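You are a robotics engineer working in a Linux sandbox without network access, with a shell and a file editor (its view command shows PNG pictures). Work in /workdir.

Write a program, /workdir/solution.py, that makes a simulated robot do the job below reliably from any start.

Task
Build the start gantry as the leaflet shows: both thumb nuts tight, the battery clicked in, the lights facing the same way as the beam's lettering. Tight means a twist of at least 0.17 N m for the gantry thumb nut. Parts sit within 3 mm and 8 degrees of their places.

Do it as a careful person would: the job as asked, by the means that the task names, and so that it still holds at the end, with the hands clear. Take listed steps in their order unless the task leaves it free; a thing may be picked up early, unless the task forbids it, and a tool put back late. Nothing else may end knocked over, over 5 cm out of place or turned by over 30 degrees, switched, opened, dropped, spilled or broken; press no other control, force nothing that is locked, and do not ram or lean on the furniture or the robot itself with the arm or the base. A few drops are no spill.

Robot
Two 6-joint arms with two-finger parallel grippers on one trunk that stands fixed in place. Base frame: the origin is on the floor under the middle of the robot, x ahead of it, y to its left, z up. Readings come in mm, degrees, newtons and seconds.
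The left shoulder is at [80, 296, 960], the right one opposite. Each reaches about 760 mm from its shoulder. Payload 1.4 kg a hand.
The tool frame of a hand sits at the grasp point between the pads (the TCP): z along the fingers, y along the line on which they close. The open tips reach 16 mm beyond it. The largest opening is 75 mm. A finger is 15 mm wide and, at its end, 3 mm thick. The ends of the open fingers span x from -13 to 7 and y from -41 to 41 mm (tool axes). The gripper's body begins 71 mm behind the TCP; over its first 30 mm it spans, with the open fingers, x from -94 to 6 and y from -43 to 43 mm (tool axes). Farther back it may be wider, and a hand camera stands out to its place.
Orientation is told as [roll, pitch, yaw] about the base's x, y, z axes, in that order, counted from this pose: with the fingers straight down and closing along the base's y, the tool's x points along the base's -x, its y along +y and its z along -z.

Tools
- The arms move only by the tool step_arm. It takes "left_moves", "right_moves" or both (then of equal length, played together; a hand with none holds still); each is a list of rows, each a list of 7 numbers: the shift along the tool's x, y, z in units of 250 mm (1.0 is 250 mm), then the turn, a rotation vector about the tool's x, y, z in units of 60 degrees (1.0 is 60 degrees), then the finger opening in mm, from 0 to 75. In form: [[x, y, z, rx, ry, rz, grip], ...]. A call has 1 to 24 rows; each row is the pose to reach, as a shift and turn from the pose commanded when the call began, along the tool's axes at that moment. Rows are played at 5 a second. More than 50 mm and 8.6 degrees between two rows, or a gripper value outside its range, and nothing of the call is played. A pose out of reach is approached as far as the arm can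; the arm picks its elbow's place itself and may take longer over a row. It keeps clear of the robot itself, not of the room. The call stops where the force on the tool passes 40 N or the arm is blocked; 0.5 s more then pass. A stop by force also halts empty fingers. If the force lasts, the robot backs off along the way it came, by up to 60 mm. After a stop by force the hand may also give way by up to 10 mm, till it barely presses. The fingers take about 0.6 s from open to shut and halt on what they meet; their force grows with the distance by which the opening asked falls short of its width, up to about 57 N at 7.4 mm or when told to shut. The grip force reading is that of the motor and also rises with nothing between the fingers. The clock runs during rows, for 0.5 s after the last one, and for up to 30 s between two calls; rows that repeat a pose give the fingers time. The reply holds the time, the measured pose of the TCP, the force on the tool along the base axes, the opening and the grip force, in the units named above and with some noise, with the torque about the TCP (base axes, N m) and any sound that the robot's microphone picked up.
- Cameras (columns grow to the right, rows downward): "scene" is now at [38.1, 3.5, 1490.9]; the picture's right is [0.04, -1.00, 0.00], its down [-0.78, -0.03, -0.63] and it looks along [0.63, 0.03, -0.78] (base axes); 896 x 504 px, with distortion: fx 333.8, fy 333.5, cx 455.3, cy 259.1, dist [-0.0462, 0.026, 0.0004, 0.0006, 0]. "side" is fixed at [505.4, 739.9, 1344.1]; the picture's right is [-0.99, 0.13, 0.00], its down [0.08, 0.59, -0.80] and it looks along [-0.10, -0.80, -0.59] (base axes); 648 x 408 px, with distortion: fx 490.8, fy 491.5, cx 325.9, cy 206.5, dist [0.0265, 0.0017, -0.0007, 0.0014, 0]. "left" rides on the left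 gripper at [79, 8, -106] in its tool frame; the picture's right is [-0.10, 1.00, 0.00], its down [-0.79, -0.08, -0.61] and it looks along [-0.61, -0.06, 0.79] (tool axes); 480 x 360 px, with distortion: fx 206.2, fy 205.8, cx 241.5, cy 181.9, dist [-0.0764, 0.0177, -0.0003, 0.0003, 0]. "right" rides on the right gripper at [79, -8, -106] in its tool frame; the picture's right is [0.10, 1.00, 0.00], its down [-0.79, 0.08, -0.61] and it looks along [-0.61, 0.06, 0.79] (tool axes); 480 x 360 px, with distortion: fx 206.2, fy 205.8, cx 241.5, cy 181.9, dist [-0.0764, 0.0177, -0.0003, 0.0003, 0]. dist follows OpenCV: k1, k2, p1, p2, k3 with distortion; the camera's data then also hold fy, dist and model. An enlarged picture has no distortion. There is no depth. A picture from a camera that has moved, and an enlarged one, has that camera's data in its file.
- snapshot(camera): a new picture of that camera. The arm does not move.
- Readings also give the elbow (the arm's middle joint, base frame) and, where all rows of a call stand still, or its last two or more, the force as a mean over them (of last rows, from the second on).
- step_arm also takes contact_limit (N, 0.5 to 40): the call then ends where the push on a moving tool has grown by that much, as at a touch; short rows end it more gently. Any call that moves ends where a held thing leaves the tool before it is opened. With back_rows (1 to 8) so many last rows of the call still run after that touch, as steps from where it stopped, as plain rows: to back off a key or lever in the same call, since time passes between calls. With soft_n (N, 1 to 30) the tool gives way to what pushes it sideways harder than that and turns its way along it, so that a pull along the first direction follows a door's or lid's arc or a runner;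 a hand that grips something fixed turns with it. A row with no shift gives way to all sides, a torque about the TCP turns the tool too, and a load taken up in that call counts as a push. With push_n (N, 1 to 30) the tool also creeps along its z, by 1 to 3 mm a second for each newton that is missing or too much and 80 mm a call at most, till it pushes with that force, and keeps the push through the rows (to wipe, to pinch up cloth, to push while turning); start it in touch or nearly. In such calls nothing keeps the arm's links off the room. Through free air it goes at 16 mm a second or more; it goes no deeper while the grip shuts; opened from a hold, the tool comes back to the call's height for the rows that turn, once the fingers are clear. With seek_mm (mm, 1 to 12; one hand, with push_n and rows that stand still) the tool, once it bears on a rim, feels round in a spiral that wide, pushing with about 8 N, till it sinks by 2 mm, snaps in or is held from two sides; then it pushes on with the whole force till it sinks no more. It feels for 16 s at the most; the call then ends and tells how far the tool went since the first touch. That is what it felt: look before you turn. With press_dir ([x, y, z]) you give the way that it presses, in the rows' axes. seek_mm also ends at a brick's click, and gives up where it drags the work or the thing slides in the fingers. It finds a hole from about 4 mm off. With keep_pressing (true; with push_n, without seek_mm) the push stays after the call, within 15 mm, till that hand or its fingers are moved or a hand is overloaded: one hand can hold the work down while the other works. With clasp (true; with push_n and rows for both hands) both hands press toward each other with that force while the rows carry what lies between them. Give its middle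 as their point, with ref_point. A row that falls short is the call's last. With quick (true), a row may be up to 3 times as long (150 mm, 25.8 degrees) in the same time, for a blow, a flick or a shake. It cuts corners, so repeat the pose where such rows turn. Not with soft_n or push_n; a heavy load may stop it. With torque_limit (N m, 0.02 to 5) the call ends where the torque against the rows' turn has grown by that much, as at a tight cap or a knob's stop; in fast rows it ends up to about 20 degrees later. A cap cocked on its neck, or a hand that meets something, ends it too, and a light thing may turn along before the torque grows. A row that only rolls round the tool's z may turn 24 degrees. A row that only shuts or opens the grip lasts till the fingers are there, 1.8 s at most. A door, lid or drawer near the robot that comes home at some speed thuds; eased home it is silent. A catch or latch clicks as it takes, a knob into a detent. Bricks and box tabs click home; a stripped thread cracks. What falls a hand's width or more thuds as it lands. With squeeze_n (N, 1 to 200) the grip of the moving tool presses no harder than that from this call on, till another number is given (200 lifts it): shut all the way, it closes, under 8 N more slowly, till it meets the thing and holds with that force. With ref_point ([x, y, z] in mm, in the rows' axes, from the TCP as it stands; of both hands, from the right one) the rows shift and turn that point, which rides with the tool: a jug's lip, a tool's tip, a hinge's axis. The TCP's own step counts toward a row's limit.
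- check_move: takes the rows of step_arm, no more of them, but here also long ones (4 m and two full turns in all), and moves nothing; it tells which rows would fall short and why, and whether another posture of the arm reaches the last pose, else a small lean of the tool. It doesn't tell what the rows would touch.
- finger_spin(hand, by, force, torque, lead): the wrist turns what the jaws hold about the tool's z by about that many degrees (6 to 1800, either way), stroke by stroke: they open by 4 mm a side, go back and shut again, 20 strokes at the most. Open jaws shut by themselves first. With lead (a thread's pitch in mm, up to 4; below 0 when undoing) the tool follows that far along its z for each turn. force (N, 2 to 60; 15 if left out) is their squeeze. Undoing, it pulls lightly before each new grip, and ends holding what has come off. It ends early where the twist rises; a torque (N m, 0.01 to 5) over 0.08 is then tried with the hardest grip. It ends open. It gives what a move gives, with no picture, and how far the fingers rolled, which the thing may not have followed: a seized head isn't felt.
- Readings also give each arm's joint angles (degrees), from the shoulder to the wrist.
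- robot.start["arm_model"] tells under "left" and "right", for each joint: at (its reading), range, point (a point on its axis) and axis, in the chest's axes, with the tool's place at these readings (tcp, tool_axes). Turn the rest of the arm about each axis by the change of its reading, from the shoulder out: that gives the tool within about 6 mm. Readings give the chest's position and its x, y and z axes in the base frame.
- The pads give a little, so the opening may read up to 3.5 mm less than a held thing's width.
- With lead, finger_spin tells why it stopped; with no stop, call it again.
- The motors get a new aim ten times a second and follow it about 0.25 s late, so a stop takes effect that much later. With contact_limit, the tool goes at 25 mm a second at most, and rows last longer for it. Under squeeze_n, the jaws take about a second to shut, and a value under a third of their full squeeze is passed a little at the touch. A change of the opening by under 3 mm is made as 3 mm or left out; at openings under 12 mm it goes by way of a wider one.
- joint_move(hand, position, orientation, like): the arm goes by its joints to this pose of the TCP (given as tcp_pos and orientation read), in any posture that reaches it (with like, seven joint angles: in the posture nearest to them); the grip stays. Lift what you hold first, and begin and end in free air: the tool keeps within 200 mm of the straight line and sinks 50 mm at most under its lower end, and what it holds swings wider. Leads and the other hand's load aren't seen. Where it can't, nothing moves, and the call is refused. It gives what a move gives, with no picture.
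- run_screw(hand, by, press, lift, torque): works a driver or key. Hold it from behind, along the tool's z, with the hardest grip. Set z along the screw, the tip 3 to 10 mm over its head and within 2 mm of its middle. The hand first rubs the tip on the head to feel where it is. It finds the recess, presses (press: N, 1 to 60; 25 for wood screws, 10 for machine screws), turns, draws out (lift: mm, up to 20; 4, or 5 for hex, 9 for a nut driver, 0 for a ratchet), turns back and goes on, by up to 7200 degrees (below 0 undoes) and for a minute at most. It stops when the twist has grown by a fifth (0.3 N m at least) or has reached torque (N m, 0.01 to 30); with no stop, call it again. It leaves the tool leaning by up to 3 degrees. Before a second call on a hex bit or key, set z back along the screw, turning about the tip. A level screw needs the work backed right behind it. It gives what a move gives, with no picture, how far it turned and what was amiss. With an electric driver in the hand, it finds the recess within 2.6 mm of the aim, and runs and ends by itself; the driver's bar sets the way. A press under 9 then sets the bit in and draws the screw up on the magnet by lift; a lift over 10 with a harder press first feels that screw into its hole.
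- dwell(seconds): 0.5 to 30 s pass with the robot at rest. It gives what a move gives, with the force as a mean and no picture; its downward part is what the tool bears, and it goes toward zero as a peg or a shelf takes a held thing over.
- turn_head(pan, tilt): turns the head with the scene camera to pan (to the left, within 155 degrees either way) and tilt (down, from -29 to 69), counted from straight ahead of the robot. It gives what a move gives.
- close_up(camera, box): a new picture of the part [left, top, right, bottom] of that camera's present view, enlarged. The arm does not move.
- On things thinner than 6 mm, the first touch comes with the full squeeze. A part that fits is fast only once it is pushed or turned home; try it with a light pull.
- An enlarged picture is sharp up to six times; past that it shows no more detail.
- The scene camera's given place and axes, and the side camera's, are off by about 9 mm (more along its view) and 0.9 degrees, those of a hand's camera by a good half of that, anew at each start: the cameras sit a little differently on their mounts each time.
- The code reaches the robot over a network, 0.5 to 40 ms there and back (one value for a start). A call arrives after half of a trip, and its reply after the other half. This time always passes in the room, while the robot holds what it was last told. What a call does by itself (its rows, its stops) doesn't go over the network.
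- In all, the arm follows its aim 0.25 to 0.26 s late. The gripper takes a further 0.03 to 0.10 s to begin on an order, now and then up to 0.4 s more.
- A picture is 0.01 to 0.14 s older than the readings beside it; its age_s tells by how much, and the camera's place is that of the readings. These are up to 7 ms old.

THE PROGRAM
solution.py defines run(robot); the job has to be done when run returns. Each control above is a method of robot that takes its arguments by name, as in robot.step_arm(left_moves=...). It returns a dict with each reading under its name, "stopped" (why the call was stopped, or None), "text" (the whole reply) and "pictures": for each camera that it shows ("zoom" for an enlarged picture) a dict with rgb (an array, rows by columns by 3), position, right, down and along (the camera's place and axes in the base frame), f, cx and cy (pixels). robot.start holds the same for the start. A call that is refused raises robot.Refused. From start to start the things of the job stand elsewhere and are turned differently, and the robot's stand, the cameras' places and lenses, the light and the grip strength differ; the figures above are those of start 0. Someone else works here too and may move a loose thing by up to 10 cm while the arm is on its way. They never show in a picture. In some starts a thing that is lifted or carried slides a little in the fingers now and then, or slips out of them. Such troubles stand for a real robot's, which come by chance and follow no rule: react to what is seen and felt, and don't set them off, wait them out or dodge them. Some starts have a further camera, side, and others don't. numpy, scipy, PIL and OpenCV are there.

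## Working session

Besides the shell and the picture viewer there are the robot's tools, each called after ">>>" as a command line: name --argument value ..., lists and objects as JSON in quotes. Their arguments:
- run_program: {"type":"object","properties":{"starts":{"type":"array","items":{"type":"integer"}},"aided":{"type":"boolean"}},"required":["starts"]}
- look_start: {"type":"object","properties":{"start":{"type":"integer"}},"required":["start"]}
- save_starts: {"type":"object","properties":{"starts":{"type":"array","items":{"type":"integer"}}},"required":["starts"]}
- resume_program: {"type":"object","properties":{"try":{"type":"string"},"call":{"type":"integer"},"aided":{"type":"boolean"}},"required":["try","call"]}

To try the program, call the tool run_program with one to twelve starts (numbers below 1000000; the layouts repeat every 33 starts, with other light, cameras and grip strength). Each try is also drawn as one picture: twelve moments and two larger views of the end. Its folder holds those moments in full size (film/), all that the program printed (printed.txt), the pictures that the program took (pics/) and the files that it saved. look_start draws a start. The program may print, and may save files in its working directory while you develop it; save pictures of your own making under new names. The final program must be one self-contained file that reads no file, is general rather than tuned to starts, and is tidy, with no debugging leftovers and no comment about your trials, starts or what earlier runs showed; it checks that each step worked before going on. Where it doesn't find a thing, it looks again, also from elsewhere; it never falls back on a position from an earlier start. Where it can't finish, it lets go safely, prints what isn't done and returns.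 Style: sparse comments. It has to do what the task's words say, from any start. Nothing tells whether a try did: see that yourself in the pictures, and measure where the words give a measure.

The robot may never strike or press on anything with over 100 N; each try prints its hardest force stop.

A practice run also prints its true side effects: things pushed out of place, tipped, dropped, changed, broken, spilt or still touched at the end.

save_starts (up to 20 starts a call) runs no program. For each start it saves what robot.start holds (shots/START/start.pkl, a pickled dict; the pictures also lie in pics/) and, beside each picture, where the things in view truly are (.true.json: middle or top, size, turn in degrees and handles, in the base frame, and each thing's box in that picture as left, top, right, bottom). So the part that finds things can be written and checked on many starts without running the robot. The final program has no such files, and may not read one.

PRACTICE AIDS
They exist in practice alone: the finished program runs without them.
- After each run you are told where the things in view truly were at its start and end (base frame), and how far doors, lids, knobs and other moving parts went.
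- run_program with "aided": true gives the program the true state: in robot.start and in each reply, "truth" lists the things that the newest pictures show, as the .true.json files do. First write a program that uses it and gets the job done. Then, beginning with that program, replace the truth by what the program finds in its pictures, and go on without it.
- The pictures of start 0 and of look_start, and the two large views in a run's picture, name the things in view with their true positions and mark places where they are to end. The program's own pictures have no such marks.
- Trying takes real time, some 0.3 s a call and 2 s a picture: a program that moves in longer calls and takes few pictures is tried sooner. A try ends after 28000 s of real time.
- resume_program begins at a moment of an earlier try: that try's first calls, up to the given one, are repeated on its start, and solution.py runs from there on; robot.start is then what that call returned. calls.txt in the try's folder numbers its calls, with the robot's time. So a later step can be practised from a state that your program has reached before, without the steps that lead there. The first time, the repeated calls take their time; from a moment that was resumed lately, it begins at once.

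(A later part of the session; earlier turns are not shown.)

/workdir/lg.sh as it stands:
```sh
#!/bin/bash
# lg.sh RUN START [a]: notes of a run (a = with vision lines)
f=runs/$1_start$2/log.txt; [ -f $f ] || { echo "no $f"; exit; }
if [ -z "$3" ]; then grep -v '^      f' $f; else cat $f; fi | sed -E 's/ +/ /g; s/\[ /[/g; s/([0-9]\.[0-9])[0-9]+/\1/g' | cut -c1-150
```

>>> run_program --starts '[117,111,132,135,138,156,163,143,153,147,150,144]'

```text
start 117: the program ran to its end; ended at 1496 s after 1308 calls; force stops 0; side effects: none; picture: runs/037_start117/film.png
truly, at the start (base frame, mm): gantry base middle [422.0, -16.0, 820.0], turned -86.0 degrees; gantry beam middle [240.0, -172.0, 751.0], turned -76.0 degrees; truss tower middle [434.0, 278.0, 800.0], turned -82.0 degrees; truss tower middle [350.0, 251.0, 800.0], turned -86.0 degrees; red start light middle [518.0, -222.0, 760.0], turned 74.0 degrees; yellow start light middle [503.0, -104.0, 760.0], turned -16.0 degrees; green start light middle [431.0, -327.0, 751.0], turned -111.0 degrees; chequered flag middle [408.0, -248.0, 784.0], turned 171.0 degrees; gantry thumb nut middle [238.0, 179.0, 746.0], turned 126.0 degrees; gantry thumb nut middle [644.0, 283.0, 746.0], turned -52.0 degrees; block battery middle [296.0, 77.0, 749.0], turned 120.0 degrees; start gantry leaflet middle [614.0, 23.0, 883.0], turned -89.0 degrees
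truly, at the end (base frame, mm): gantry base middle [421.0, -16.0, 820.0], turned -86.0 degrees; gantry beam middle [421.0, -16.0, 878.0], turned -86.0 degrees; truss tower middle [411.0, 109.0, 807.0], turned -86.0 degrees; truss tower middle [430.0, -141.0, 807.0], turned -176.0 degrees; red start light middle [417.0, 14.0, 891.0], turned -85.0 degrees; yellow start light middle [419.0, -16.0, 891.0], turned -84.0 degrees; green start light middle [421.0, -46.0, 891.0], turned -85.0 degrees; chequered flag middle [427.0, -102.0, 915.0], turned -84.0 degrees; gantry thumb nut middle [430.0, -141.0, 889.0], turned 75.0 degrees; gantry thumb nut middle [411.0, 108.0, 889.0], turned -33.0 degrees; block battery middle [415.0, 56.0, 906.0], turned 94.0 degrees
truly, parts that move: pedal bin lid turns from 0 (shut) to 94 (open) degrees: -0 at the start, -0 to -0 on the way, -0 at the end
Trying again: the tower 2 is no longer there.
Trying again: the tower 2 does not lie as expected.
Trying again: the tower 2 is no longer there.
Trying again: the tower 2 is no longer there.
The nut 1 stood a twist of 0.39 N m.
Trying again: a move fell short.
The nut 2 stood a twist of 0.41 N m.
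Trying again: stopped in row 6 (left hand): the held thing left the tool; the commanded pose is now the measured one.
The battery clicked in.
The gantry is built.
t 1494 cpu 102

start 111: the program ran to its end; ended at 1451 s after 1237 calls; force stops 0; side effects: none; picture: runs/037_start111/film.png
truly, at the start (base frame, mm): gantry base middle [492.0, 30.0, 820.0], turned -85.0 degrees; gantry beam middle [377.0, -29.0, 751.0], turned 90.0 degrees; truss tower middle [490.0, 246.0, 800.0], turned -105.0 degrees; truss tower middle [442.0, 217.0, 800.0], turned -64.0 degrees; red start light middle [433.0, -275.0, 760.0], turned 6.0 degrees; yellow start light middle [452.0, -451.0, 760.0], turned 2.0 degrees; green start light middle [512.0, -233.0, 760.0], turned -93.0 degrees; chequered flag middle [349.0, -281.0, 784.0], turned 163.0 degrees; gantry thumb nut middle [310.0, 351.0, 746.0], turned 122.0 degrees; gantry thumb nut middle [306.0, 163.0, 746.0], turned 65.0 degrees; block battery middle [586.0, 113.0, 749.0], turned -141.0 degrees; start gantry leaflet middle [701.0, -8.0, 883.0], turned -90.0 degrees
truly, at the end (base frame, mm): gantry base middle [401.0, 22.0, 820.0], turned -87.0 degrees; gantry beam middle [400.0, 22.0, 878.0], turned -87.0 degrees; truss tower middle [394.0, 147.0, 807.0], turned -87.0 degrees; truss tower middle [406.0, -103.0, 807.0], turned -87.0 degrees; red start light middle [397.0, 52.0, 891.0], turned -86.0 degrees; yellow start light middle [399.0, 22.0, 891.0], turned -87.0 degrees; green start light middle [400.0, -8.0, 891.0], turned -88.0 degrees; chequered flag middle [404.0, -64.0, 915.0], turned -86.0 degrees; gantry thumb nut middle [407.0, -103.0, 889.0], turned 106.0 degrees;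 gantry thumb nut middle [394.0, 147.0, 889.0], turned 102.0 degrees; block battery middle [397.0, 94.0, 906.0], turned 93.0 degrees
truly, parts that move: pedal bin lid turns from 0 (shut) to 94 (open) degrees: -0 at the start, -0 to -0 on the way, -0 at the end
The nut 1 stood a twist of 0.39 N m.
The nut 2 stood a twist of 0.40 N m.
Trying again: the battery is no longer there.
The battery clicked in.
The gantry is built.
t 1450 cpu 98

start 132: the program ran to its end; ended at 1423 s after 1179 calls; force stops 0; side effects: none; picture: runs/037_start132/film.png
truly, at the start (base frame, mm): gantry base middle [612.0, 8.0, 820.0], turned 85.0 degrees; gantry beam middle [378.0, 90.0, 751.0], turned 92.0 degrees; truss tower middle [563.0, 257.0, 800.0], turned -83.0 degrees; truss tower middle [511.0, 310.0, 800.0], turned -111.0 degrees; red start light middle [457.0, 49.0, 760.0], turned -46.0 degrees; yellow start light middle [451.0, -163.0, 760.0], turned -83.0 degrees; green start light middle [507.0, -154.0, 760.0], turned -112.0 degrees; chequered flag middle [367.0, -207.0, 784.0], turned 73.0 degrees; gantry thumb nut middle [450.0, 309.0, 746.0], turned -62.0 degrees; gantry thumb nut middle [458.0, 193.0, 746.0], turned -8.0 degrees; block battery middle [730.0, 232.0, 749.0], turned -46.0 degrees
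truly, at the end (base frame, mm): gantry base middle [386.0, 27.0, 820.0], turned 89.0 degrees; gantry beam middle [386.0, 26.0, 878.0], turned 89.0 degrees; truss tower middle [387.0, 152.0, 807.0], turned -91.0 degrees; truss tower middle [384.0, -98.0, 807.0], turned 179.0 degrees; red start light middle [387.0, -4.0, 891.0], turned 89.0 degrees; yellow start light middle [388.0, 27.0, 891.0], turned 90.0 degrees; green start light middle [388.0, 56.0, 891.0], turned 89.0 degrees; chequered flag middle [387.0, 113.0, 915.0], turned 90.0 degrees; gantry thumb nut middle [384.0, -98.0, 889.0], turned -56.0 degrees; gantry thumb nut middle [387.0, 152.0, 889.0], turned 44.0 degrees; block battery middle [385.0, -46.0, 906.0], turned -91.0 degrees
truly, parts that move: pedal bin lid turns from 0 (shut) to 94 (open) degrees: -0 at the start, -0 to -0 on the way, -0 at the end
The nut 1 stood a twist of 0.40 N m.
The nut 2 stood a twist of 0.39 N m.
The battery clicked in.
Trying again: the green light is no longer there.
The gantry is built.
t 1421 cpu 87

start 135: the program ran to its end; ended at 1483 s after 1258 calls; force stops 0; side effects: none; picture: runs/037_start135/film.png
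truly, at the start (base frame, mm): gantry base middle [616.0, 41.0, 820.0], turned 87.0 degrees; gantry beam middle [493.0, 14.0, 751.0], turned 81.0 degrees; truss tower middle [504.0, 227.0, 800.0], turned -63.0 degrees; truss tower middle [636.0, 340.0, 800.0], turned -119.0 degrees; red start light middle [357.0, -188.0, 760.0], turned 9.0 degrees; yellow start light middle [409.0, 73.0, 760.0], turned 163.0 degrees; green start light middle [348.0, -51.0, 760.0], turned -151.0 degrees; chequered flag middle [580.0, -165.0, 784.0], turned 86.0 degrees; gantry thumb nut middle [375.0, 138.0, 746.0], turned -33.0 degrees; gantry thumb nut middle [737.0, 370.0, 746.0], turned -128.0 degrees; block battery middle [437.0, 221.0, 749.0], turned 104.0 degrees
truly, at the end (base frame, mm): gantry base middle [437.0, 17.0, 820.0], turned 83.0 degrees; gantry beam middle [436.0, 17.0, 878.0], turned 83.0 degrees; truss tower middle [451.0, 141.0, 807.0], turned -97.0 degrees; truss tower middle [422.0, -107.0, 807.0], turned -96.0 degrees; red start light middle [434.0, -13.0, 891.0], turned 84.0 degrees; yellow start light middle [438.0, 17.0, 891.0], turned 83.0 degrees; green start light middle [441.0, 46.0, 891.0], turned 82.0 degrees; chequered flag middle [446.0, 102.0, 915.0], turned 83.0 degrees; gantry thumb nut middle [422.0, -107.0, 889.0], turned -29.0 degrees; gantry thumb nut middle [451.0, 141.0, 889.0], turned -134.0 degrees; block battery middle [428.0, -55.0, 906.0], turned 81.0 degrees
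truly, parts that move: pedal bin lid turns from 0 (shut) to 94 (open) degrees: -0 at the start, -0 to -0 on the way, -0 at the end
Trying again: the yellow light is no longer there.
Trying again: the beam does not lie as expected.
The nut 1 stood a twist of 0.41 N m.
The nut 2 stood a twist of 0.39 N m.
The battery clicked in.
The gantry is built.
t 1481 cpu 120

start 138: the program ran to its end; ended at 1421 s after 1337 calls; force stops 0; side effects: none; picture: runs/037_start138/film.png
truly, at the start (base frame, mm): gantry base middle [518.0, -63.0, 820.0], turned -96.0 degrees; gantry beam middle [289.0, 94.0, 751.0], turned -82.0 degrees; truss tower middle [419.0, 193.0, 800.0], turned -61.0 degrees; truss tower middle [591.0, 362.0, 800.0], turned -74.0 degrees; red start light middle [431.0, -72.0, 760.0], turned 27.0 degrees; yellow start light middle [295.0, -133.0, 760.0], turned 60.0 degrees; green start light middle [499.0, -303.0, 760.0], turned 137.0 degrees; chequered flag middle [324.0, -220.0, 749.0], turned 118.0 degrees; gantry thumb nut middle [283.0, 334.0, 746.0], turned -65.0 degrees; gantry thumb nut middle [471.0, 345.0, 746.0], turned 171.0 degrees; block battery middle [504.0, 140.0, 749.0], turned 103.0 degrees; start gantry leaflet middle [665.0, 78.0, 883.0], turned -90.0 degrees
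truly, at the end (base frame, mm): gantry base middle [353.0, 67.0, 820.0], turned -90.0 degrees; gantry beam middle [352.0, 67.0, 878.0], turned 90.0 degrees; truss tower middle [352.0, 192.0, 807.0], turned 0.0 degrees; truss tower middle [353.0, -58.0, 807.0], turned 180.0 degrees; red start light middle [354.0, 37.0, 891.0], turned 90.0 degrees; yellow start light middle [354.0, 67.0, 891.0], turned 91.0 degrees; green start light middle [354.0, 97.0, 891.0], turned 89.0 degrees; chequered flag middle [324.0, -220.0, 749.0], turned 118.0 degrees; gantry thumb nut middle [352.0, -58.0, 889.0], turned -111.0 degrees; gantry thumb nut middle [353.0, 192.0, 889.0], turned 154.0 degrees; block battery middle [352.0, -6.0, 906.0], turned 90.0 degrees
truly, parts that move: pedal bin lid turns from 0 (shut) to 94 (open) degrees: -0 at the start, -0 to -0 on the way, -0 at the end
The nut 1 stood a twist of 0.39 N m.
The nut 2 stood a twist of 0.40 N m.
The battery clicked in.
Trying again: no way was found to bring the flag to its place.
Trying again: no way was found to bring the flag to its place.
Trying again: no way was found to bring the flag to its place.
Trying again: no way was found to bring the flag to its place.
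Trying again: no way was found to bring the flag to its place.
Trying again: no way was found to bring the flag to its place.
Could not go on: no way was found to bring the flag to its place.
Not done: flag.
t 1421 cpu 169

start 156: the program ran to its end; ended at 1581 s after 1384 calls; force stops 0; side effects: none; picture: runs/037_start156/film.png
truly, at the start (base frame, mm): gantry base middle [546.0, -39.0, 820.0], turned -89.0 degrees; gantry beam middle [617.0, 29.0, 751.0], turned -91.0 degrees; truss tower middle [657.0, 205.0, 800.0], turned -117.0 degrees; truss tower middle [525.0, 300.0, 800.0], turned -80.0 degrees; red start light middle [433.0, -206.0, 760.0], turned -110.0 degrees; yellow start light middle [481.0, -476.0, 752.0], turned -9.0 degrees; green start light middle [382.0, -241.0, 760.0], turned 61.0 degrees; chequered flag middle [423.0, -11.0, 784.0], turned -110.0 degrees; gantry thumb nut middle [447.0, 110.0, 746.0], turned -84.0 degrees; gantry thumb nut middle [761.0, 182.0, 746.0], turned -146.0 degrees; block battery middle [433.0, 175.0, 749.0], turned -11.0 degrees; start gantry leaflet middle [739.0, -73.0, 883.0], turned -89.0 degrees
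truly, at the end (base frame, mm): gantry base middle [408.0, -22.0, 820.0], turned -80.0 degrees; gantry beam middle [408.0, -22.0, 878.0], turned -80.0 degrees; truss tower middle [386.0, 101.0, 807.0], turned -79.0 degrees; truss tower middle [430.0, -145.0, 807.0], turned -170.0 degrees; red start light middle [401.0, 7.0, 891.0], turned -80.0 degrees; yellow start light middle [406.0, -23.0, 891.0], turned -80.0 degrees; green start light middle [412.0, -52.0, 891.0], turned -80.0 degrees; chequered flag middle [423.0, -107.0, 915.0], turned -80.0 degrees; gantry thumb nut middle [430.0, -145.0, 889.0], turned 151.0 degrees; gantry thumb nut middle [386.0, 101.0, 889.0], turned -140.0 degrees; block battery middle [395.0, 48.0, 906.0], turned 100.0 degrees
truly, parts that move: pedal bin lid turns from 0 (shut) to 94 (open) degrees: -0 at the start, -0 to -0 on the way, -0 at the end
Trying again: stopped in row 6 (left hand): the held thing left the tool; the commanded pose is now the measured one.
The nut 1 stood a twist of 0.39 N m.
Trying again: the nut 2 does not lie as expected.
Trying again: the nut 2 does not lie as expected.
The nut 2 stood a twist of 0.39 N m.
Trying again: stopped in row 5 (left hand): the held thing left the tool; the commanded pose is now the measured one.
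The battery clicked in.
The gantry is built.
t 1580 cpu 107

start 163: the program ran to its end; ended at 1455 s after 1267 calls; force stops 0; side effects: none; picture: runs/037_start163/film.png
truly, at the start (base frame, mm): gantry base middle [461.0, 50.0, 820.0], turned -76.0 degrees; gantry beam middle [266.0, 170.0, 751.0], turned -99.0 degrees; truss tower middle [596.0, 299.0, 800.0], turned -107.0 degrees; truss tower middle [543.0, 421.0, 800.0], turned -49.0 degrees; red start light middle [463.0, -259.0, 760.0], turned -52.0 degrees; yellow start light middle [311.0, -99.0, 760.0], turned -14.0 degrees; green start light middle [417.0, -382.0, 751.0], turned 155.0 degrees; chequered flag middle [314.0, -259.0, 749.0], turned -141.0 degrees; gantry thumb nut middle [354.0, 183.0, 746.0], turned 93.0 degrees; gantry thumb nut middle [432.0, 319.0, 746.0], turned -43.0 degrees; block battery middle [586.0, 363.0, 749.0], turned 139.0 degrees; start gantry leaflet middle [628.0, 37.0, 883.0], turned -88.0 degrees
truly, at the end (base frame, mm): gantry base middle [415.0, 49.0, 820.0], turned -95.0 degrees; gantry beam middle [416.0, 49.0, 878.0], turned 85.0 degrees; truss tower middle [426.0, 174.0, 807.0], turned -95.0 degrees; truss tower middle [405.0, -75.0, 807.0], turned -95.0 degrees; red start light middle [415.0, 19.0, 891.0], turned 85.0 degrees; yellow start light middle [417.0, 49.0, 891.0], turned 85.0 degrees; green start light middle [420.0, 79.0, 891.0], turned 86.0 degrees; chequered flag middle [423.0, 135.0, 915.0], turned 85.0 degrees; gantry thumb nut middle [405.0, -75.0, 889.0], turned 53.0 degrees; gantry thumb nut middle [425.0, 174.0, 889.0], turned -83.0 degrees; block battery middle [410.0, -22.0, 906.0], turned -95.0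 degrees
truly, parts that move: pedal bin lid turns from 0 (shut) to 94 (open) degrees: -0 at the start, -0 to -0 on the way, -0 at the end
Trying again: the tower 2 is no longer there.
Trying again: the tower 2 is no longer there.
Trying again: the tower 2 was not seen over its place.
The nut 1 stood a twist of 0.41 N m.
The nut 2 stood a twist of 0.40 N m.
The battery clicked in.
The gantry is built.
t 1454 cpu 89

start 143: the program ran to its end; ended at 1491 s after 1255 calls; force stops 0; side effects: none; picture: runs/037_start143/film.png
truly, at the start (base frame, mm): gantry base middle [549.0, 85.0, 820.0], turned -93.0 degrees; gantry beam middle [423.0, 82.0, 751.0], turned -83.0 degrees; truss tower middle [564.0, 325.0, 800.0], turned -66.0 degrees; truss tower middle [509.0, 298.0, 800.0], turned -50.0 degrees; red start light middle [537.0, -212.0, 752.0], turned 154.0 degrees; yellow start light middle [351.0, -154.0, 760.0], turned 118.0 degrees; green start light middle [518.0, -146.0, 760.0], turned -112.0 degrees; chequered flag middle [441.0, -321.0, 784.0], turned -50.0 degrees; gantry thumb nut middle [324.0, 174.0, 746.0], turned -165.0 degrees; gantry thumb nut middle [352.0, 260.0, 746.0], turned 151.0 degrees; block battery middle [421.0, 332.0, 749.0], turned 76.0 degrees; start gantry leaflet middle [700.0, 48.0, 883.0], turned -86.0 degrees
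truly, at the end (base frame, mm): gantry base middle [400.0, 35.0, 820.0], turned -95.0 degrees; gantry beam middle [399.0, 35.0, 878.0], turned -95.0 degrees; truss tower middle [388.0, -89.0, 807.0], turned 175.0 degrees; truss tower middle [411.0, 159.0, 807.0], turned -96.0 degrees; red start light middle [401.0, 65.0, 891.0], turned -96.0 degrees; yellow start light middle [398.0, 35.0, 891.0], turned -94.0 degrees; green start light middle [395.0, 6.0, 891.0], turned -95.0 degrees; chequered flag middle [391.0, -50.0, 915.0], turned -95.0 degrees; gantry thumb nut middle [388.0, -90.0, 889.0], turned 121.0 degrees; gantry thumb nut middle [412.0, 159.0, 889.0], turned 68.0 degrees; block battery middle [407.0, 107.0, 906.0], turned 84.0 degrees
truly, parts that move: pedal bin lid turns from 0 (shut) to 94 (open) degrees: -0 at the start, -0 to -0 on the way, -0 at the end
The nut 1 stood a twist of 0.39 N m.
The nut 2 stood a twist of 0.40 N m.
Trying again: stopped in row 5 (left hand): the held thing left the tool; the commanded pose is now the measured one.
The battery clicked in.
Trying again: the red light is no longer there.
The gantry is built.
t 1490 cpu 104

start 153: the program ran to its end; ended at 1376 s after 1156 calls; force stops 0; side effects: none; picture: runs/037_start153/film.png
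truly, at the start (base frame, mm): gantry base middle [612.0, -7.0, 820.0], turned -81.0 degrees; gantry beam middle [417.0, 63.0, 751.0], turned -96.0 degrees; truss tower middle [669.0, 260.0, 800.0], turned -79.0 degrees; truss tower middle [543.0, 310.0, 800.0], turned -78.0 degrees; red start light middle [465.0, -176.0, 760.0], turned 156.0 degrees; yellow start light middle [584.0, -327.0, 752.0], turned 104.0 degrees; green start light middle [491.0, -46.0, 760.0], turned 45.0 degrees; chequered flag middle [416.0, -240.0, 784.0], turned -179.0 degrees; gantry thumb nut middle [506.0, 98.0, 746.0], turned 103.0 degrees; gantry thumb nut middle [389.0, 245.0, 746.0], turned 142.0 degrees; block battery middle [470.0, 298.0, 749.0], turned -127.0 degrees
truly, at the end (base frame, mm): gantry base middle [388.0, 11.0, 820.0], turned -88.0 degrees; gantry beam middle [387.0, 11.0, 878.0], turned -88.0 degrees; truss tower middle [384.0, 136.0, 807.0], turned -88.0 degrees; truss tower middle [391.0, -113.0, 807.0], turned -178.0 degrees; red start light middle [385.0, 41.0, 891.0], turned -88.0 degrees; yellow start light middle [386.0, 11.0, 891.0], turned -88.0 degrees; green start light middle [386.0, -19.0, 891.0], turned -89.0 degrees; chequered flag middle [390.0, -75.0, 915.0], turned -88.0 degrees; gantry thumb nut middle [384.0, 136.0, 889.0], turned 152.0 degrees; gantry thumb nut middle [392.0, -114.0, 889.0], turned 149.0 degrees; block battery middle [386.0, 83.0, 906.0], turned -89.0 degrees
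truly, parts that move: pedal bin lid turns from 0 (shut) to 94 (open) degrees: -0 at the start, -0 to -0 on the way, -0 at the end
The nut 1 stood a twist of 0.39 N m.
The nut 2 stood a twist of 0.40 N m.
The battery clicked in.
The gantry is built.
t 1375 cpu 82

start 147: the program ran to its end; ended at 1678 s after 1581 calls; force stops 0; side effects: none; picture: runs/037_start147/film.png
truly, at the start (base frame, mm): gantry base middle [503.0, -50.0, 820.0], turned 83.0 degrees; gantry beam middle [381.0, -189.0, 751.0], turned -102.0 degrees; truss tower middle [525.0, 207.0, 800.0], turned -128.0 degrees; truss tower middle [650.0, 198.0, 800.0], turned -111.0 degrees; red start light middle [595.0, -146.0, 760.0], turned 161.0 degrees; yellow start light middle [413.0, -518.0, 752.0], turned -30.0 degrees; green start light middle [328.0, -396.0, 760.0], turned -14.0 degrees; chequered flag middle [596.0, -342.0, 784.0], turned -103.0 degrees; gantry thumb nut middle [403.0, 17.0, 746.0], turned -30.0 degrees; gantry thumb nut middle [376.0, 96.0, 746.0], turned 156.0 degrees; block battery middle [326.0, 293.0, 749.0], turned -69.0 degrees; start gantry leaflet middle [712.0, -80.0, 883.0], turned -90.0 degrees
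truly, at the end (base frame, mm): gantry base middle [368.0, -34.0, 820.0], turned 94.0 degrees; gantry beam middle [368.0, -35.0, 878.0], turned -86.0 degrees; truss tower middle [359.0, 91.0, 807.0], turned -86.0 degrees; truss tower middle [376.0, -159.0, 807.0], turned -176.0 degrees; red start light middle [365.0, -4.0, 891.0], turned -86.0 degrees; yellow start light middle [366.0, -35.0, 891.0], turned -87.0 degrees; green start light middle [368.0, -65.0, 891.0], turned -86.0 degrees; chequered flag middle [374.0, -121.0, 915.0], turned -86.0 degrees; gantry thumb nut middle [376.0, -159.0, 889.0], turned 137.0 degrees; gantry thumb nut middle [360.0, 91.0, 889.0], turned 74.0 degrees; block battery middle [363.0, 37.0, 906.0], turned 94.0 degrees
truly, parts that move: pedal bin lid turns from 0 (shut) to 94 (open) degrees: -0 at the start, -0 to -0 on the way, -0 at the end
The nut 1 stood a twist of 0.41 N m.
The nut 2 stood a twist of 0.42 N m.
The battery clicked in.
Trying again: the red light is not free to be taken so.
Trying again: the yellow light did not go in.
Trying again: the yellow light was not seen over its place.
The gantry is built.
t 1677 cpu 126

start 150: the program ran to its end; ended at 1387 s after 1164 calls; force stops 0; side effects: none; picture: runs/037_start150/film.png
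truly, at the start (base frame, mm): gantry base middle [422.0, -16.0, 820.0], turned -86.0 degrees; gantry beam middle [240.0, -172.0, 751.0], turned -76.0 degrees; truss tower middle [434.0, 278.0, 800.0], turned -82.0 degrees; truss tower middle [350.0, 251.0, 800.0], turned -86.0 degrees; red start light middle [518.0, -222.0, 760.0], turned 74.0 degrees; yellow start light middle [502.0, -104.0, 760.0], turned -16.0 degrees; green start light middle [431.0, -327.0, 751.0], turned -111.0 degrees; chequered flag middle [408.0, -248.0, 784.0], turned 171.0 degrees; gantry thumb nut middle [238.0, 179.0, 746.0], turned 126.0 degrees; gantry thumb nut middle [644.0, 283.0, 746.0], turned -52.0 degrees; block battery middle [296.0, 77.0, 749.0], turned 120.0 degrees; start gantry leaflet middle [614.0, 23.0, 883.0], turned -89.0 degrees
truly, at the end (base frame, mm): gantry base middle [421.0, -16.0, 820.0], turned -86.0 degrees; gantry beam middle [421.0, -17.0, 878.0], turned -86.0 degrees; truss tower middle [412.0, 109.0, 807.0], turned -85.0 degrees; truss tower middle [430.0, -141.0, 807.0], turned -176.0 degrees; red start light middle [417.0, 13.0, 891.0], turned -85.0 degrees; yellow start light middle [419.0, -17.0, 891.0], turned -84.0 degrees; green start light middle [422.0, -46.0, 891.0], turned -86.0 degrees; chequered flag middle [428.0, -102.0, 915.0], turned -83.0 degrees; gantry thumb nut middle [431.0, -141.0, 889.0], turned 67.0 degrees; gantry thumb nut middle [412.0, 108.0, 889.0], turned -40.0 degrees; block battery middle [416.0, 55.0, 906.0], turned 95.0 degrees
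truly, parts that move: pedal bin lid turns from 0 (shut) to 94 (open) degrees: -0 at the start, -0 to -0 on the way, -0 at the end
Trying again: the tower 2 is no longer there.
Trying again: the tower 2 does not lie as expected.
Trying again: the tower 2 is no longer there.
Trying again: the tower 2 does not lie as expected.
The nut 1 stood a twist of 0.44 N m.
Trying again: a move fell short.
The nut 2 stood a twist of 0.42 N m.
Trying again: stopped in row 10 (left hand): the held thing left the tool; the commanded pose is now the measured one.
The battery clicked in.
The gantry is built.
t 1385 cpu 93

start 144: the program ran to its end; ended at 1435 s after 1200 calls; force stops 0; side effects: none; picture: runs/037_start144/film.png
truly, at the start (base frame, mm): gantry base middle [492.0, 30.0, 820.0], turned -85.0 degrees; gantry beam middle [377.0, -29.0, 751.0], turned 90.0 degrees; truss tower middle [490.0, 246.0, 800.0], turned -105.0 degrees; truss tower middle [442.0, 217.0, 800.0], turned -64.0 degrees; red start light middle [433.0, -275.0, 760.0], turned 6.0 degrees; yellow start light middle [452.0, -451.0, 760.0], turned 2.0 degrees; green start light middle [512.0, -233.0, 760.0], turned -93.0 degrees; chequered flag middle [349.0, -281.0, 784.0], turned 163.0 degrees; gantry thumb nut middle [310.0, 351.0, 746.0], turned 122.0 degrees; gantry thumb nut middle [306.0, 163.0, 746.0], turned 65.0 degrees; block battery middle [586.0, 113.0, 749.0], turned -141.0 degrees
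truly, at the end (base frame, mm): gantry base middle [398.0, 22.0, 820.0], turned -87.0 degrees; gantry beam middle [397.0, 22.0, 878.0], turned -87.0 degrees; truss tower middle [390.0, 148.0, 807.0], turned -87.0 degrees; truss tower middle [405.0, -102.0, 807.0], turned -87.0 degrees; red start light middle [394.0, 52.0, 891.0], turned -87.0 degrees; yellow start light middle [396.0, 22.0, 891.0], turned -88.0 degrees; green start light middle [398.0, -8.0, 891.0], turned -88.0 degrees; chequered flag middle [402.0, -64.0, 915.0], turned -87.0 degrees; gantry thumb nut middle [391.0, 147.0, 889.0], turned -11.0 degrees; gantry thumb nut middle [405.0, -102.0, 889.0], turned -23.0 degrees; block battery middle [394.0, 94.0, 906.0], turned -88.0 degrees
Trying again: the tower 2 does not lie as expected.
Trying again: the tower 2 does not lie as expected.
The nut 1 stood a twist of 0.41 N m.
The nut 2 stood a twist of 0.41 N m.
The battery clicked in.
The gantry is built.
t 1434 cpu 97
```

```bash
cd /workdir; ./lg.sh 037 138 | grep -E '==|site|TROUBLE|leaving' | grep -v screw | cut -c1-130 | head -40; grep ' flag ' runs/037_start138/log.txt | grep '^  *f' | cut -c1-100 | head -12; ls runs/037_start138/ck*flag*; grep -E 'tower|TROUBLE' runs/037_start150/log.txt | awk '/== tower 2/{p=1} p' | head -24 | cut -c1-120
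```

```text
 100 [109] site [340. 70.] 90 cost 10.7 from [511.4 -60.6]
 100 [109] site beam [47.5 49.7]
 100 [109] == staging tower 1 blocking True later None left 4.7 to [480. 240. 740.]
 142 [136] == staging beam blocking True later None left 7.8 to [380. 300. 740.]
 177 [161] leaving flag None
 239 [202] base off site [4.5 0.6 0.2 0. 0.3 -0.0]
 239 [202] leaving flag None
 239 [203] == tower 1: left cost 1.4 tilt 30 stop None
 297 [281] == tower 2: left cost 1.5 tilt 38 stop None
 356 [358] == beam: left cost 1.9 tilt 0 stop None
 404 [425] == nut 1: left cost 2.3 tilt 15 stop None
 717 [617] == nut 2: left cost 2.6 tilt 30 stop None
 1049 [843] == battery: left cost 9.5 tilt 0 stop [371.5 320.0 748.5 ]
 1090 [875] == battery: left cost 5.7 tilt 38 stop [460. 360. 740.]
 1124 [903] == battery: left cost 1.6 tilt 15 stop None
 1173 [965] == red light: right cost 1.8 tilt 15 stop None
 1224 [1032] == green light: right cost 1.6 tilt 30 stop None
 1255 [1078] == yellow light: right cost 2.0 tilt 30 stop None
 1288 [1126] TROUBLE no way was found to bring the flag to its place
 1311 [1161] TROUBLE no way was found to bring the flag to its place
 1332 [1196] TROUBLE no way was found to bring the flag to its place
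 1353 [1231] TROUBLE no way was found to bring the flag to its place
 1373 [1266] TROUBLE no way was found to bring the flag to its place
 1394 [1301] TROUBLE no way was found to bring the flag to its place
 1416 [1336] TROUBLE no way was found to bring the flag to its place
      f007 13 t8 scene flag b0.27 c0.40 L435 [0. 0. 0. 0. 0. 0.] id
      f008 14 t8 scene flag b0.37 c0.65 L498 [0. 0. 0. 0. 0. 0.] id
      f009 15 t8 scene flag b0.46 c0.42 L487 [0. 0. 0. 0. 0. 0.] id
      f010 16 t8 scene flag b0.28 c0.14 L395 [0. 0. 0. 0. 0. 0.] id
      f031 56 t64 scene flag b0.36 c0.66 L497 [0. 0. 0. 0. 0. 0.] id
      f032 57 t64 scene flag b0.31 c0.08 L389 [0. 0. 0. 0. 0. 0.] id
      f033 58 t64 scene flag b0.18 c0.02 L195 [0. 0. 0. 0. 0. 0.] id
      f034 59 t64 scene flag b0.12 c0.32 L179 [0. 0. 0. 0. 0. 0.] id
      f036 64 t71 left  flag b0.00 c0.00 L0 [0. 0. 0. 0. 0. 0.] id
      f037 65 t71 left  flag b0.00 c0.00 L0 [0. 0. 0. 0. 0. 0.] id
      f038 66 t71 left  flag b0.05 c-0.25 L162 [0. 0. 0. 0. 0. 0.] id
      f039 67 t71 left  flag b0.13 c0.14 L93 [0. 0. 0. 0. 0. 0.] id
runs/037_start138/ck1124_stepflag.pkl
  126 [122] == tower 2: right cost 1.7 tilt 45 stop None
      f071 127 t136 right tower 2 b0.63 c0.06 L275 [ 0.4  1.5  1.3 -0.6  0.3  0.9] id
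      f072 127 t136 right tower 2 b0.62 c0.05 L274 [ 0.7  1.   1.8  0.1  0.3 -0.3]
      f073 130 t138 right tower 2 b0.58 c-0.69 L277 [-2.5  0.5  0.5  0.   0.3  0.6]
  138 [130] TROUBLE the tower 2 is no longer there
      f074 138 t150 scene tower 2 b0.81 c0.82 L224 [0. 0. 0. 0. 0. 0.] id
  150 [139] == tower 2: right cost 3.0 tilt 75 stop None
      f075 143 t158 right tower 2 b0.35 c-0.14 L141 [ 4.8 -9.   0.8  0.1  0.4 -5.9] id
      f076 143 t158 right tower 2 b0.52 c-0.05 L137 [-0.7 -0.4 -1.  -0.2  0.3 -0.1]
  158 [144] TROUBLE the tower 2 does not lie as expected
      f077 150 t166 scene tower 2 b0.82 c0.81 L224 [0. 0. 0. 0. 0. 0.] id
  166 [151] == tower 2: right cost 3.2 tilt 45 stop None
      f078 155 t174 right tower 2 b0.63 c0.06 L275 [ 0.3 -0.6  0.9  0.   0.3 -1.1] id
      f079 155 t174 right tower 2 b0.63 c0.06 L275 [ 0.2 -0.5  0.8 -0.   0.3 -0.5]
      f080 158 t177 right tower 2 b0.57 c-0.71 L262 [-2.8  0.5  0.2 -0.1  0.3  0.2]
  177 [158] TROUBLE the tower 2 is no longer there
      f081 165 t186 scene tower 2 b0.82 c0.81 L224 [0. 0. 0. 0. 0. 0.] id
  186 [166] == tower 2: right cost 3.7 tilt 75 stop None
      f082 170 t194 right tower 2 b0.39 c-0.10 L134 [ 1.1 -2.4  0.6 -0.1  0.3  4.5] id
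      f083 170 t194 right tower 2 b0.52 c-0.05 L137 [-1.6  0.1  0.8 -0.   0.3  0. ]
  194 [171] TROUBLE the tower 2 does not lie as expected
      f084 178 t203 scene tower 2 b0.82 c0.81 L224 [0. 0. 0. 0. 0. 0.] id
  203 [179] == tower 2: left cost 5.4 tilt 15 stop [300. -60. 740.]
      f085 182 t207 left  tower 2 b0.81 c0.97 L225 [-0.1 -0.3 -0.2 -0.  -0.1 -0.7] id
```

```bash
cd /workdir && wc -l src/* && ./lg.sh 037 138 | tail -150 | cut -c1-220
```

```text
   211 src/a_geom.py
   276 src/b_shapes.py
   284 src/c_vision.py
   145 src/d_belief.py
   231 src/e_arm.py
   420 src/f_eyes.py
   321 src/g_plan.py
   442 src/h_job.py
   689 src/i_build.py
  3019 total
 297 [280] seated ['left camera', 'right camera'] [0.5 0.5 -0.2 0.3 -0.3 -0.1]
 297 [281] == tower 2: left cost 1.5 tilt 38 stop None
 319 [299] width 23.3 of 24 force 59.9
 328 [306] witness merit 0.9 of 23 from [-124.6 -146.6 137.6]
 339 [324] aligned 1 [-0.4 1.4 155.0 -0.2 -1.1 -0.7] way [0.1 -0.0] sd [0.3 0.3 0.2 0.1 0.1 0.4]
 340 [325] sunk [0.2 1.4 142.2 0.7 -2.1 -0.7]
 340 [329] seen [0.1 1.6 142.5 0.7 -2.1 -0.8]
 340 [329] felt [0.0 1.0 141.9 0.7 -2.2 -0.7]
 344 [334] lowered [0.5 0.7 84.8 0.3 -0.0 0.1]
 347 [339] lowered [0.4 0.0 12.8 0.2 0.0 0.0]
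 349 [344] lowered [0.3 -0.3 0.3 0.1 0.0 0.0]
 350 [349] pressed [0.3 -0.3 -0.0 0.2 0.0 0.0]
 356 [357] seated ['left camera', 'right camera'] [0.9 -0.6 0.1 0.0 0.0 0.0]
 356 [358] == beam: left cost 1.9 tilt 0 stop None
 373 [371] width 25.4 of 26 force 60.2
 379 [377] witness merit 0.9 of 20 from [-120.9 -298.8 100.3]
 394 [401] aligned 2 [0.0 0.3 34.4 -0.1 -0.0 0.1] way [0.1 -0.1] sd [0.1 0.2 0.1 0.0 0.1 0.0]
 395 [402] sunk [0.9 0.8 21.8 1.0 -1.2 0.0]
 395 [406] seen [0.8 0.6 21.8 1.0 -1.0 0.0]
 397 [411] lowered [1.1 0.0 0.6 -0.0 -0.0 0.0]
 399 [416] pressed [1.1 0.0 0.4 -0.0 0.0 0.0]
 404 [424] seated ['left camera', 'right camera'] [0.6 0.2 0.7 0.1 0.0 0.0]
 404 [425] == nut 1: left cost 2.3 tilt 15 stop None
 421 [438] width 24.6 of 25.2 force 60.4
 427 [444] witness merit 0.9 of 8 from [129.3 -203.2 23.2]
 441 [462] aligned 1 [-0.3 0.0 11.9 0.9 -0.1 -0.1] way [0.2 -0.0] sd [0.2 0.1 0.1 0.2 0.3 0.5]
 443 [463] sunk [0.3 0.6 -0.3 2.7 -0.9 -0.1]
 443 [467] seen [0.4 -0.3 0.1 -0.8 -0.5 -0.1]
 443 [467] felt [0.3 -0.0 0.4 -0.8 -0.5 -0.1]
 445 [472] pressed [0.3 -0.3 0.0 -1.1 -0.4 -0.1]
 450 [480] seated ['left camera', 'right camera'] [0.4 0.0 0.2 -0.6 -0.4 -0.0]
 450 [480] == screw nut 1 left stroke 241.7
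 470 [495] SAYS stopped in row 3 (left hand): the torque grew by the amount asked; the commanded pose is n []
 471 [496] stroke off [0.0 0. -0.3 0.1 0.3 -136. ] lag -0.0 m -0.0
 474 [500] nut [0.0 -0.0 6.2 ] base [341.7 71.0] 89.8
 476 [502] width 24.6 of 25.2 force 59.8
 482 [508] twists [0. 0.0 0.0 0.0 0.1 0.0 0.0] turned 14.3
 495 [512] stroke off [0.3 0.5 -0.7 -0.4 -0.2 0.4] lag 1.2 m 0.0
 504 [517] nut [0.0 -0.0 6.1] base [340.9 69.9] 89.7
 519 [522] stroke off [1.0 1.8 -0.3 0.2 -0.2 0.7] lag 1.5 m 0.1
 528 [527] nut [-0.0 0.0 5.6] base [340.9 69.9] 89.8
 543 [532] stroke off [1. 1.7 -0.4 0.1 -0.4 0.7] lag 1.5 m 0.1
 552 [537] nut [-0.0 0.0 5.0] base [340.9 69.8 ] 89.8
 567 [541] stroke off [1.0 1.9 -1.3 0.2 -0.2 0.7] lag 1.5 m 0.0
 576 [546] nut [-0.1 0.0 4.8] base [340.7 69.4] 89.7
 590 [551] stroke off [1.1 2.6 -1.0 0.4 -0.3 0.8] lag 1.6 m 0.1
 598 [556] nut [-0.1 0.0 4.1] base [340.6 69.5] 89.8
 611 [560] stroke off [1.7 2.7 -0.3 0.0 -0.5 0.6] lag 1.2 m 0.0
 620 [565] nut [-0.2 0.0 3.6] base [340.5 69.2] 89.8
 633 [569] stroke off [1.3 2.2 -0.1 0.1 -0.5 0.6] lag 1.3 m 0.0
 642 [574] nut [-0.3 -0.0 2.1] base [340.3 69.9] 89.8
 656 [578] stroke off [1.7 2.8 -0.6 0.1 -0.6 0.7] lag 1.3 m 0.0
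 664 [583] nut [-0.3 -0.0 1.7] base [340.3 69.8] 89.7
 678 [587] stroke off [1.2 2.7 -0.9 0.1 -0.4 0.4] lag 1.0 m 0.0
 687 [592] nut [-0.4 -0.0 1.0] base [340.2 70.0] 89.8
 694 [594] SAYS stopped in row 12 (left hand): the torque grew by the amount asked; the commanded pose is []
 695 [595] stroke off [0.2 2.7 0.5 0.8 0.0 158.1] lag 0.2 m 0.0
 700 [599] nut [-0.4 -0.0 0.7] base [340.5 69.8] 89.8
 701 [600] width 24.6 of 25.2 force 59.7
 713 [611] twists [0. 0.2 0.2 0.2 0.2 0.2 0.2 0.2 0.3 0.3 0.4 0.3] turned 14.1
 717 [616] seated ['left camera'] [-0.1 0.2 0.1 0.5 -0.3 -0.2]
 717 [617] == nut 2: left cost 2.6 tilt 30 stop None
 730 [629] width 24.6 of 25.2 force 59.5
 736 [635] witness merit 0.9 of 27 from [-35.5 -228.5 59.0]
 766 [679] aligned 3 [-0.2 0.1 13.0 -0.9 -3.8 -0.9] way [0.1 -0.0] sd [0.3 0.3 0.2 0.2 0.2 0.6]
 768 [680] sunk [0.7 0.9 2.0 0.0 -4.6 -0.9]
 768 [684] seen [0.7 0.5 2.5 -0.1 -4.6 -0.9]
 768 [684] felt [0.5 0.5 3.0 -0.1 -4.6 -0.9]
 770 [689] pressed [0.5 0.4 1.5 0.5 -1.7 -1.3]
 775 [697] seated ['left camera', 'right camera'] [0.4 -0.0 1.5 0.1 -0.2 -0.7]
 775 [697] == screw nut 2 right stroke 241.7
 792 [711] SAYS stopped in row 3 (right hand): the torque grew by the amount asked; the commanded pose is []
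 793 [712] stroke off [-0.2 0.7 -0.7 -0.1 0.2 -137.3] lag -0.0 m 0.0
 796 [716] nut [0.1 0.1 6.5] base [339.9 72.2] 90.0
 799 [719] width 24.6 of 25.2 force 59.6
 807 [726] twists [0. 0.0 0.0 0.0 0.0 0.0 0.0 0.0] turned 12.3
 818 [730] stroke off [0.3 -0. -1.9 -0.1 -0.0 0.6] lag 1.5 m 0.1
 827 [735] nut [0.1 0.1 6.0] base [341.3 71.3] 89.9
 842 [740] stroke off [-1.5 1.3 -2.1 0.1 0.0 1.1 ] lag 1.8 m 0.0
 851 [745] nut [0.0 0.1 5.1] base [341.3 71.1] 89.9
 867 [750] stroke off [-1.4 1.0 -2.2 0.0 0.3 0.8] lag 1.6 m 0.1
 876 [755] nut [0.0 0.0 4.5] base [341.3 71.1] 89.8
 890 [760] stroke off [-1.6 1.1 -2.5 -0.1 0.3 0.8] lag 1.5 m 0.0
 898 [765] nut [0.0 0.0 4.1] base [341.5 71.0] 89.8
 914 [770] stroke off [-1.6 2.0 -1.8 0.4 0.1 1.1] lag 1.8 m 0.1
 923 [775] nut [0.0 -0.0 3.5] base [341.4 71.3] 89.9
 938 [781] stroke off [-1.6 1.7 -1.3 0.0 0.0 1.1 ] lag 1.7 m 0.0
 947 [786] nut [-0. -0.0 2.6] base [341.1 71.5] 89.9
 960 [789] stroke off [-1.7 2.5 -1.7 0.4 0.0 1.0] lag 1.7 m 0.0
 968 [794] nut [0. -0.1 1.7] base [341.1 71.2] 89.8
 983 [799] stroke off [-1.7 1.8 -2.1 0.0 0.1 1.0] lag 1.7 m 0.1
 992 [804] nut [-0.0 -0.1 1.1] base [340.9 71.7] 89.9
 1007 [809] stroke off [-1.6 1.4 -2.3 0.0 0.0 0.8] lag 1.4 m 0.0
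 1016 [814] nut [-0.1 -0.1 0.8 ] base [341.0 71.5] 89.9
 1024 [817] SAYS stopped in row 14 (right hand): the torque grew by the amount asked; the commanded pose is []
 1024 [818] stroke off [-1.4 -0.0 -0.9 1.1 1.1 153.7] lag 0.6 m 0.0
 1029 [822] nut [-0.1 -0.2 0.6] base [341.5 71.4] 89.8
 1030 [823] width 24.4 of 25.2 force 59.8
 1046 [837] twists [0. 0.3 0.3 0.2 0.3 0.3 0.3 0.3 0.3 0.3 0.3 0.3 0.3 0.4 0.4 ] turned 9.2
 1049 [842] seated ['right camera'] [-0.0 -0.1 0.2 0.7 -0.0 -0.6]
 1049 [843] == battery: left cost 9.5 tilt 0 stop [371.5 320.0 748.5 ]
 1073 [859] width 44.9 of 46.0 force 60.3
 1086 [870] put down at height 0.6 off [-3.5 -0.9 0.8 -0.3 1.0 -0.2]
 1090 [875] == battery: left cost 5.7 tilt 38 stop [460. 360. 740.]
 1104 [886] width 25.2 of 26.0 force 60.4
 1120 [898] put down at height -0.8 off [-6.1 0.6 -0.4 -0.0 1.4 0.2]
 1124 [903] == battery: left cost 1.6 tilt 15 stop None
 1138 [917] width 25.2 of 26.0 force 60.0
 1144 [923] witness merit 0.9 of 9 from [-59.0 -219.2 70.7]
 1156 [944] aligned 2 [-0.2 -0.3 10.0 0.3 -0.6 -0.6] way [0.1 -0.1] sd [0.1 0.1 0.1 0.1 0.1 0.1]
 1158 [945] sunk [0.1 -0.1 5.0 0.7 -1.0 -0.7]
 1158 [949] seen [0.0 -0.0 5.6 0.7 -1.0 -0.7]
 1163 [952] pressed 9 [0.2 0.1 5.0 0.8 -1.1 -0.7] [0.7, -1.6, 7.8]
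 1164 [953] pressed 12 [0.3 0.3 3.6 0.9 -1.2 -0.7] [0.8, -1.3, 9.9]
 1166 [954] pressed 15 [0.4 0.4 1.9 0.9 -1.2 -0.7] [0.3, -1.3, 12.5]
 1167 [955] SAYS ['heard: snap']
 1167 [955] pressed 18 [-0.0 0.7 -1.2 1.0 -1.3 -0.8] [1.1, -2.3, 17.5]
 1173 [964] seated ['left camera', 'right camera'] [0.4 -0.1 0.6 0.7 -1.8 0.2]
 1173 [965] == red light: right cost 1.8 tilt 15 stop None
 1191 [979] width 22.1 of 23 force 60.0
 1210 [1012] aligned 3 [0.1 -0.3 14.8 0.5 0.4 -0.0] way [0.1 0.1] sd [0.1 0.2 0.2 0.5 0.1 0.1]
 1212 [1013] sunk [-0.4 0.0 8.5 0.9 1.0 -0. ]
 1216 [1014] wiggled [-0.8 -0.0 0.6 1.3 1.5 0.0]
 1216 [1018] seen [-0.4 -0.1 0.4 1.3 1.6 0.1]
 1216 [1018] felt [-0.0 -0.1 -0. 1.3 1.6 0.1]
 1218 [1023] pressed [-0.2 -0.2 0.1 1.2 1.6 0.1]
 1224 [1031] seated ['right camera', 'scene camera'] [0.1 0.8 0.3 1.8 0.1 1.3]
 1224 [1032] == green light: right cost 1.6 tilt 30 stop None
 1235 [1042] width 23.1 of 24 force 60.5
 1246 [1059] aligned 1 [-0.0 -0.2 14.0 0.6 0.1 -0.4] way [0.0 0.1] sd [0.5 0.1 0.3 0.1 0.5 0.3]
 1248 [1060] sunk [-0.0 0.1 5.2 1.0 0.8 -0.4]
 1248 [1064] seen [-0.1 0.1 5.1 1.0 0.8 -0.4]
 1248 [1064] felt [-0.1 0.0 5.0 1.0 0.8 -0.4]
 1249 [1069] pressed [-0.1 0.5 0.5 1.2 1.0 -0.4]
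 1255 [1077] seated ['right camera', 'scene camera'] [0.1 -0.0 0. 0. -0.0 -0.5]
 1255 [1078] == yellow light: right cost 2.0 tilt 30 stop None
 1266 [1088] width 22.1 of 23 force 60.3
 1279 [1107] aligned 1 [0.1 -0.2 14.0 0.1 0.8 -0.3] way [0.1 0.1] sd [0.1 0.2 0.3 0.5 0.1 0.1]
 1281 [1108] sunk [-0.3 0.1 5.3 0.7 1.5 -0.2]
 1281 [1112] seen [-0.2 0.4 5.5 0.7 1.4 -0.1]
 1281 [1112] felt [-0.0 0.3 5.3 0.7 1.4 -0.1]
 1283 [1117] pressed [-0.3 0.2 0.3 0.9 1.9 -0.2]
 1288 [1125] seated ['right camera', 'scene camera'] [0.0 0.0 0.1 -0.0 0.1 0.1]
 1288 [1126] TROUBLE no way was found to bring the flag to its place
 1311 [1161] TROUBLE no way was found to bring the flag to its place
 1332 [1196] TROUBLE no way was found to bring the flag to its place
 1353 [1231] TROUBLE no way was found to bring the flag to its place
 1373 [1266] TROUBLE no way was found to bring the flag to its place
 1394 [1301] TROUBLE no way was found to bring the flag to its place
 1416 [1336] TROUBLE no way was found to bring the flag to its place
```

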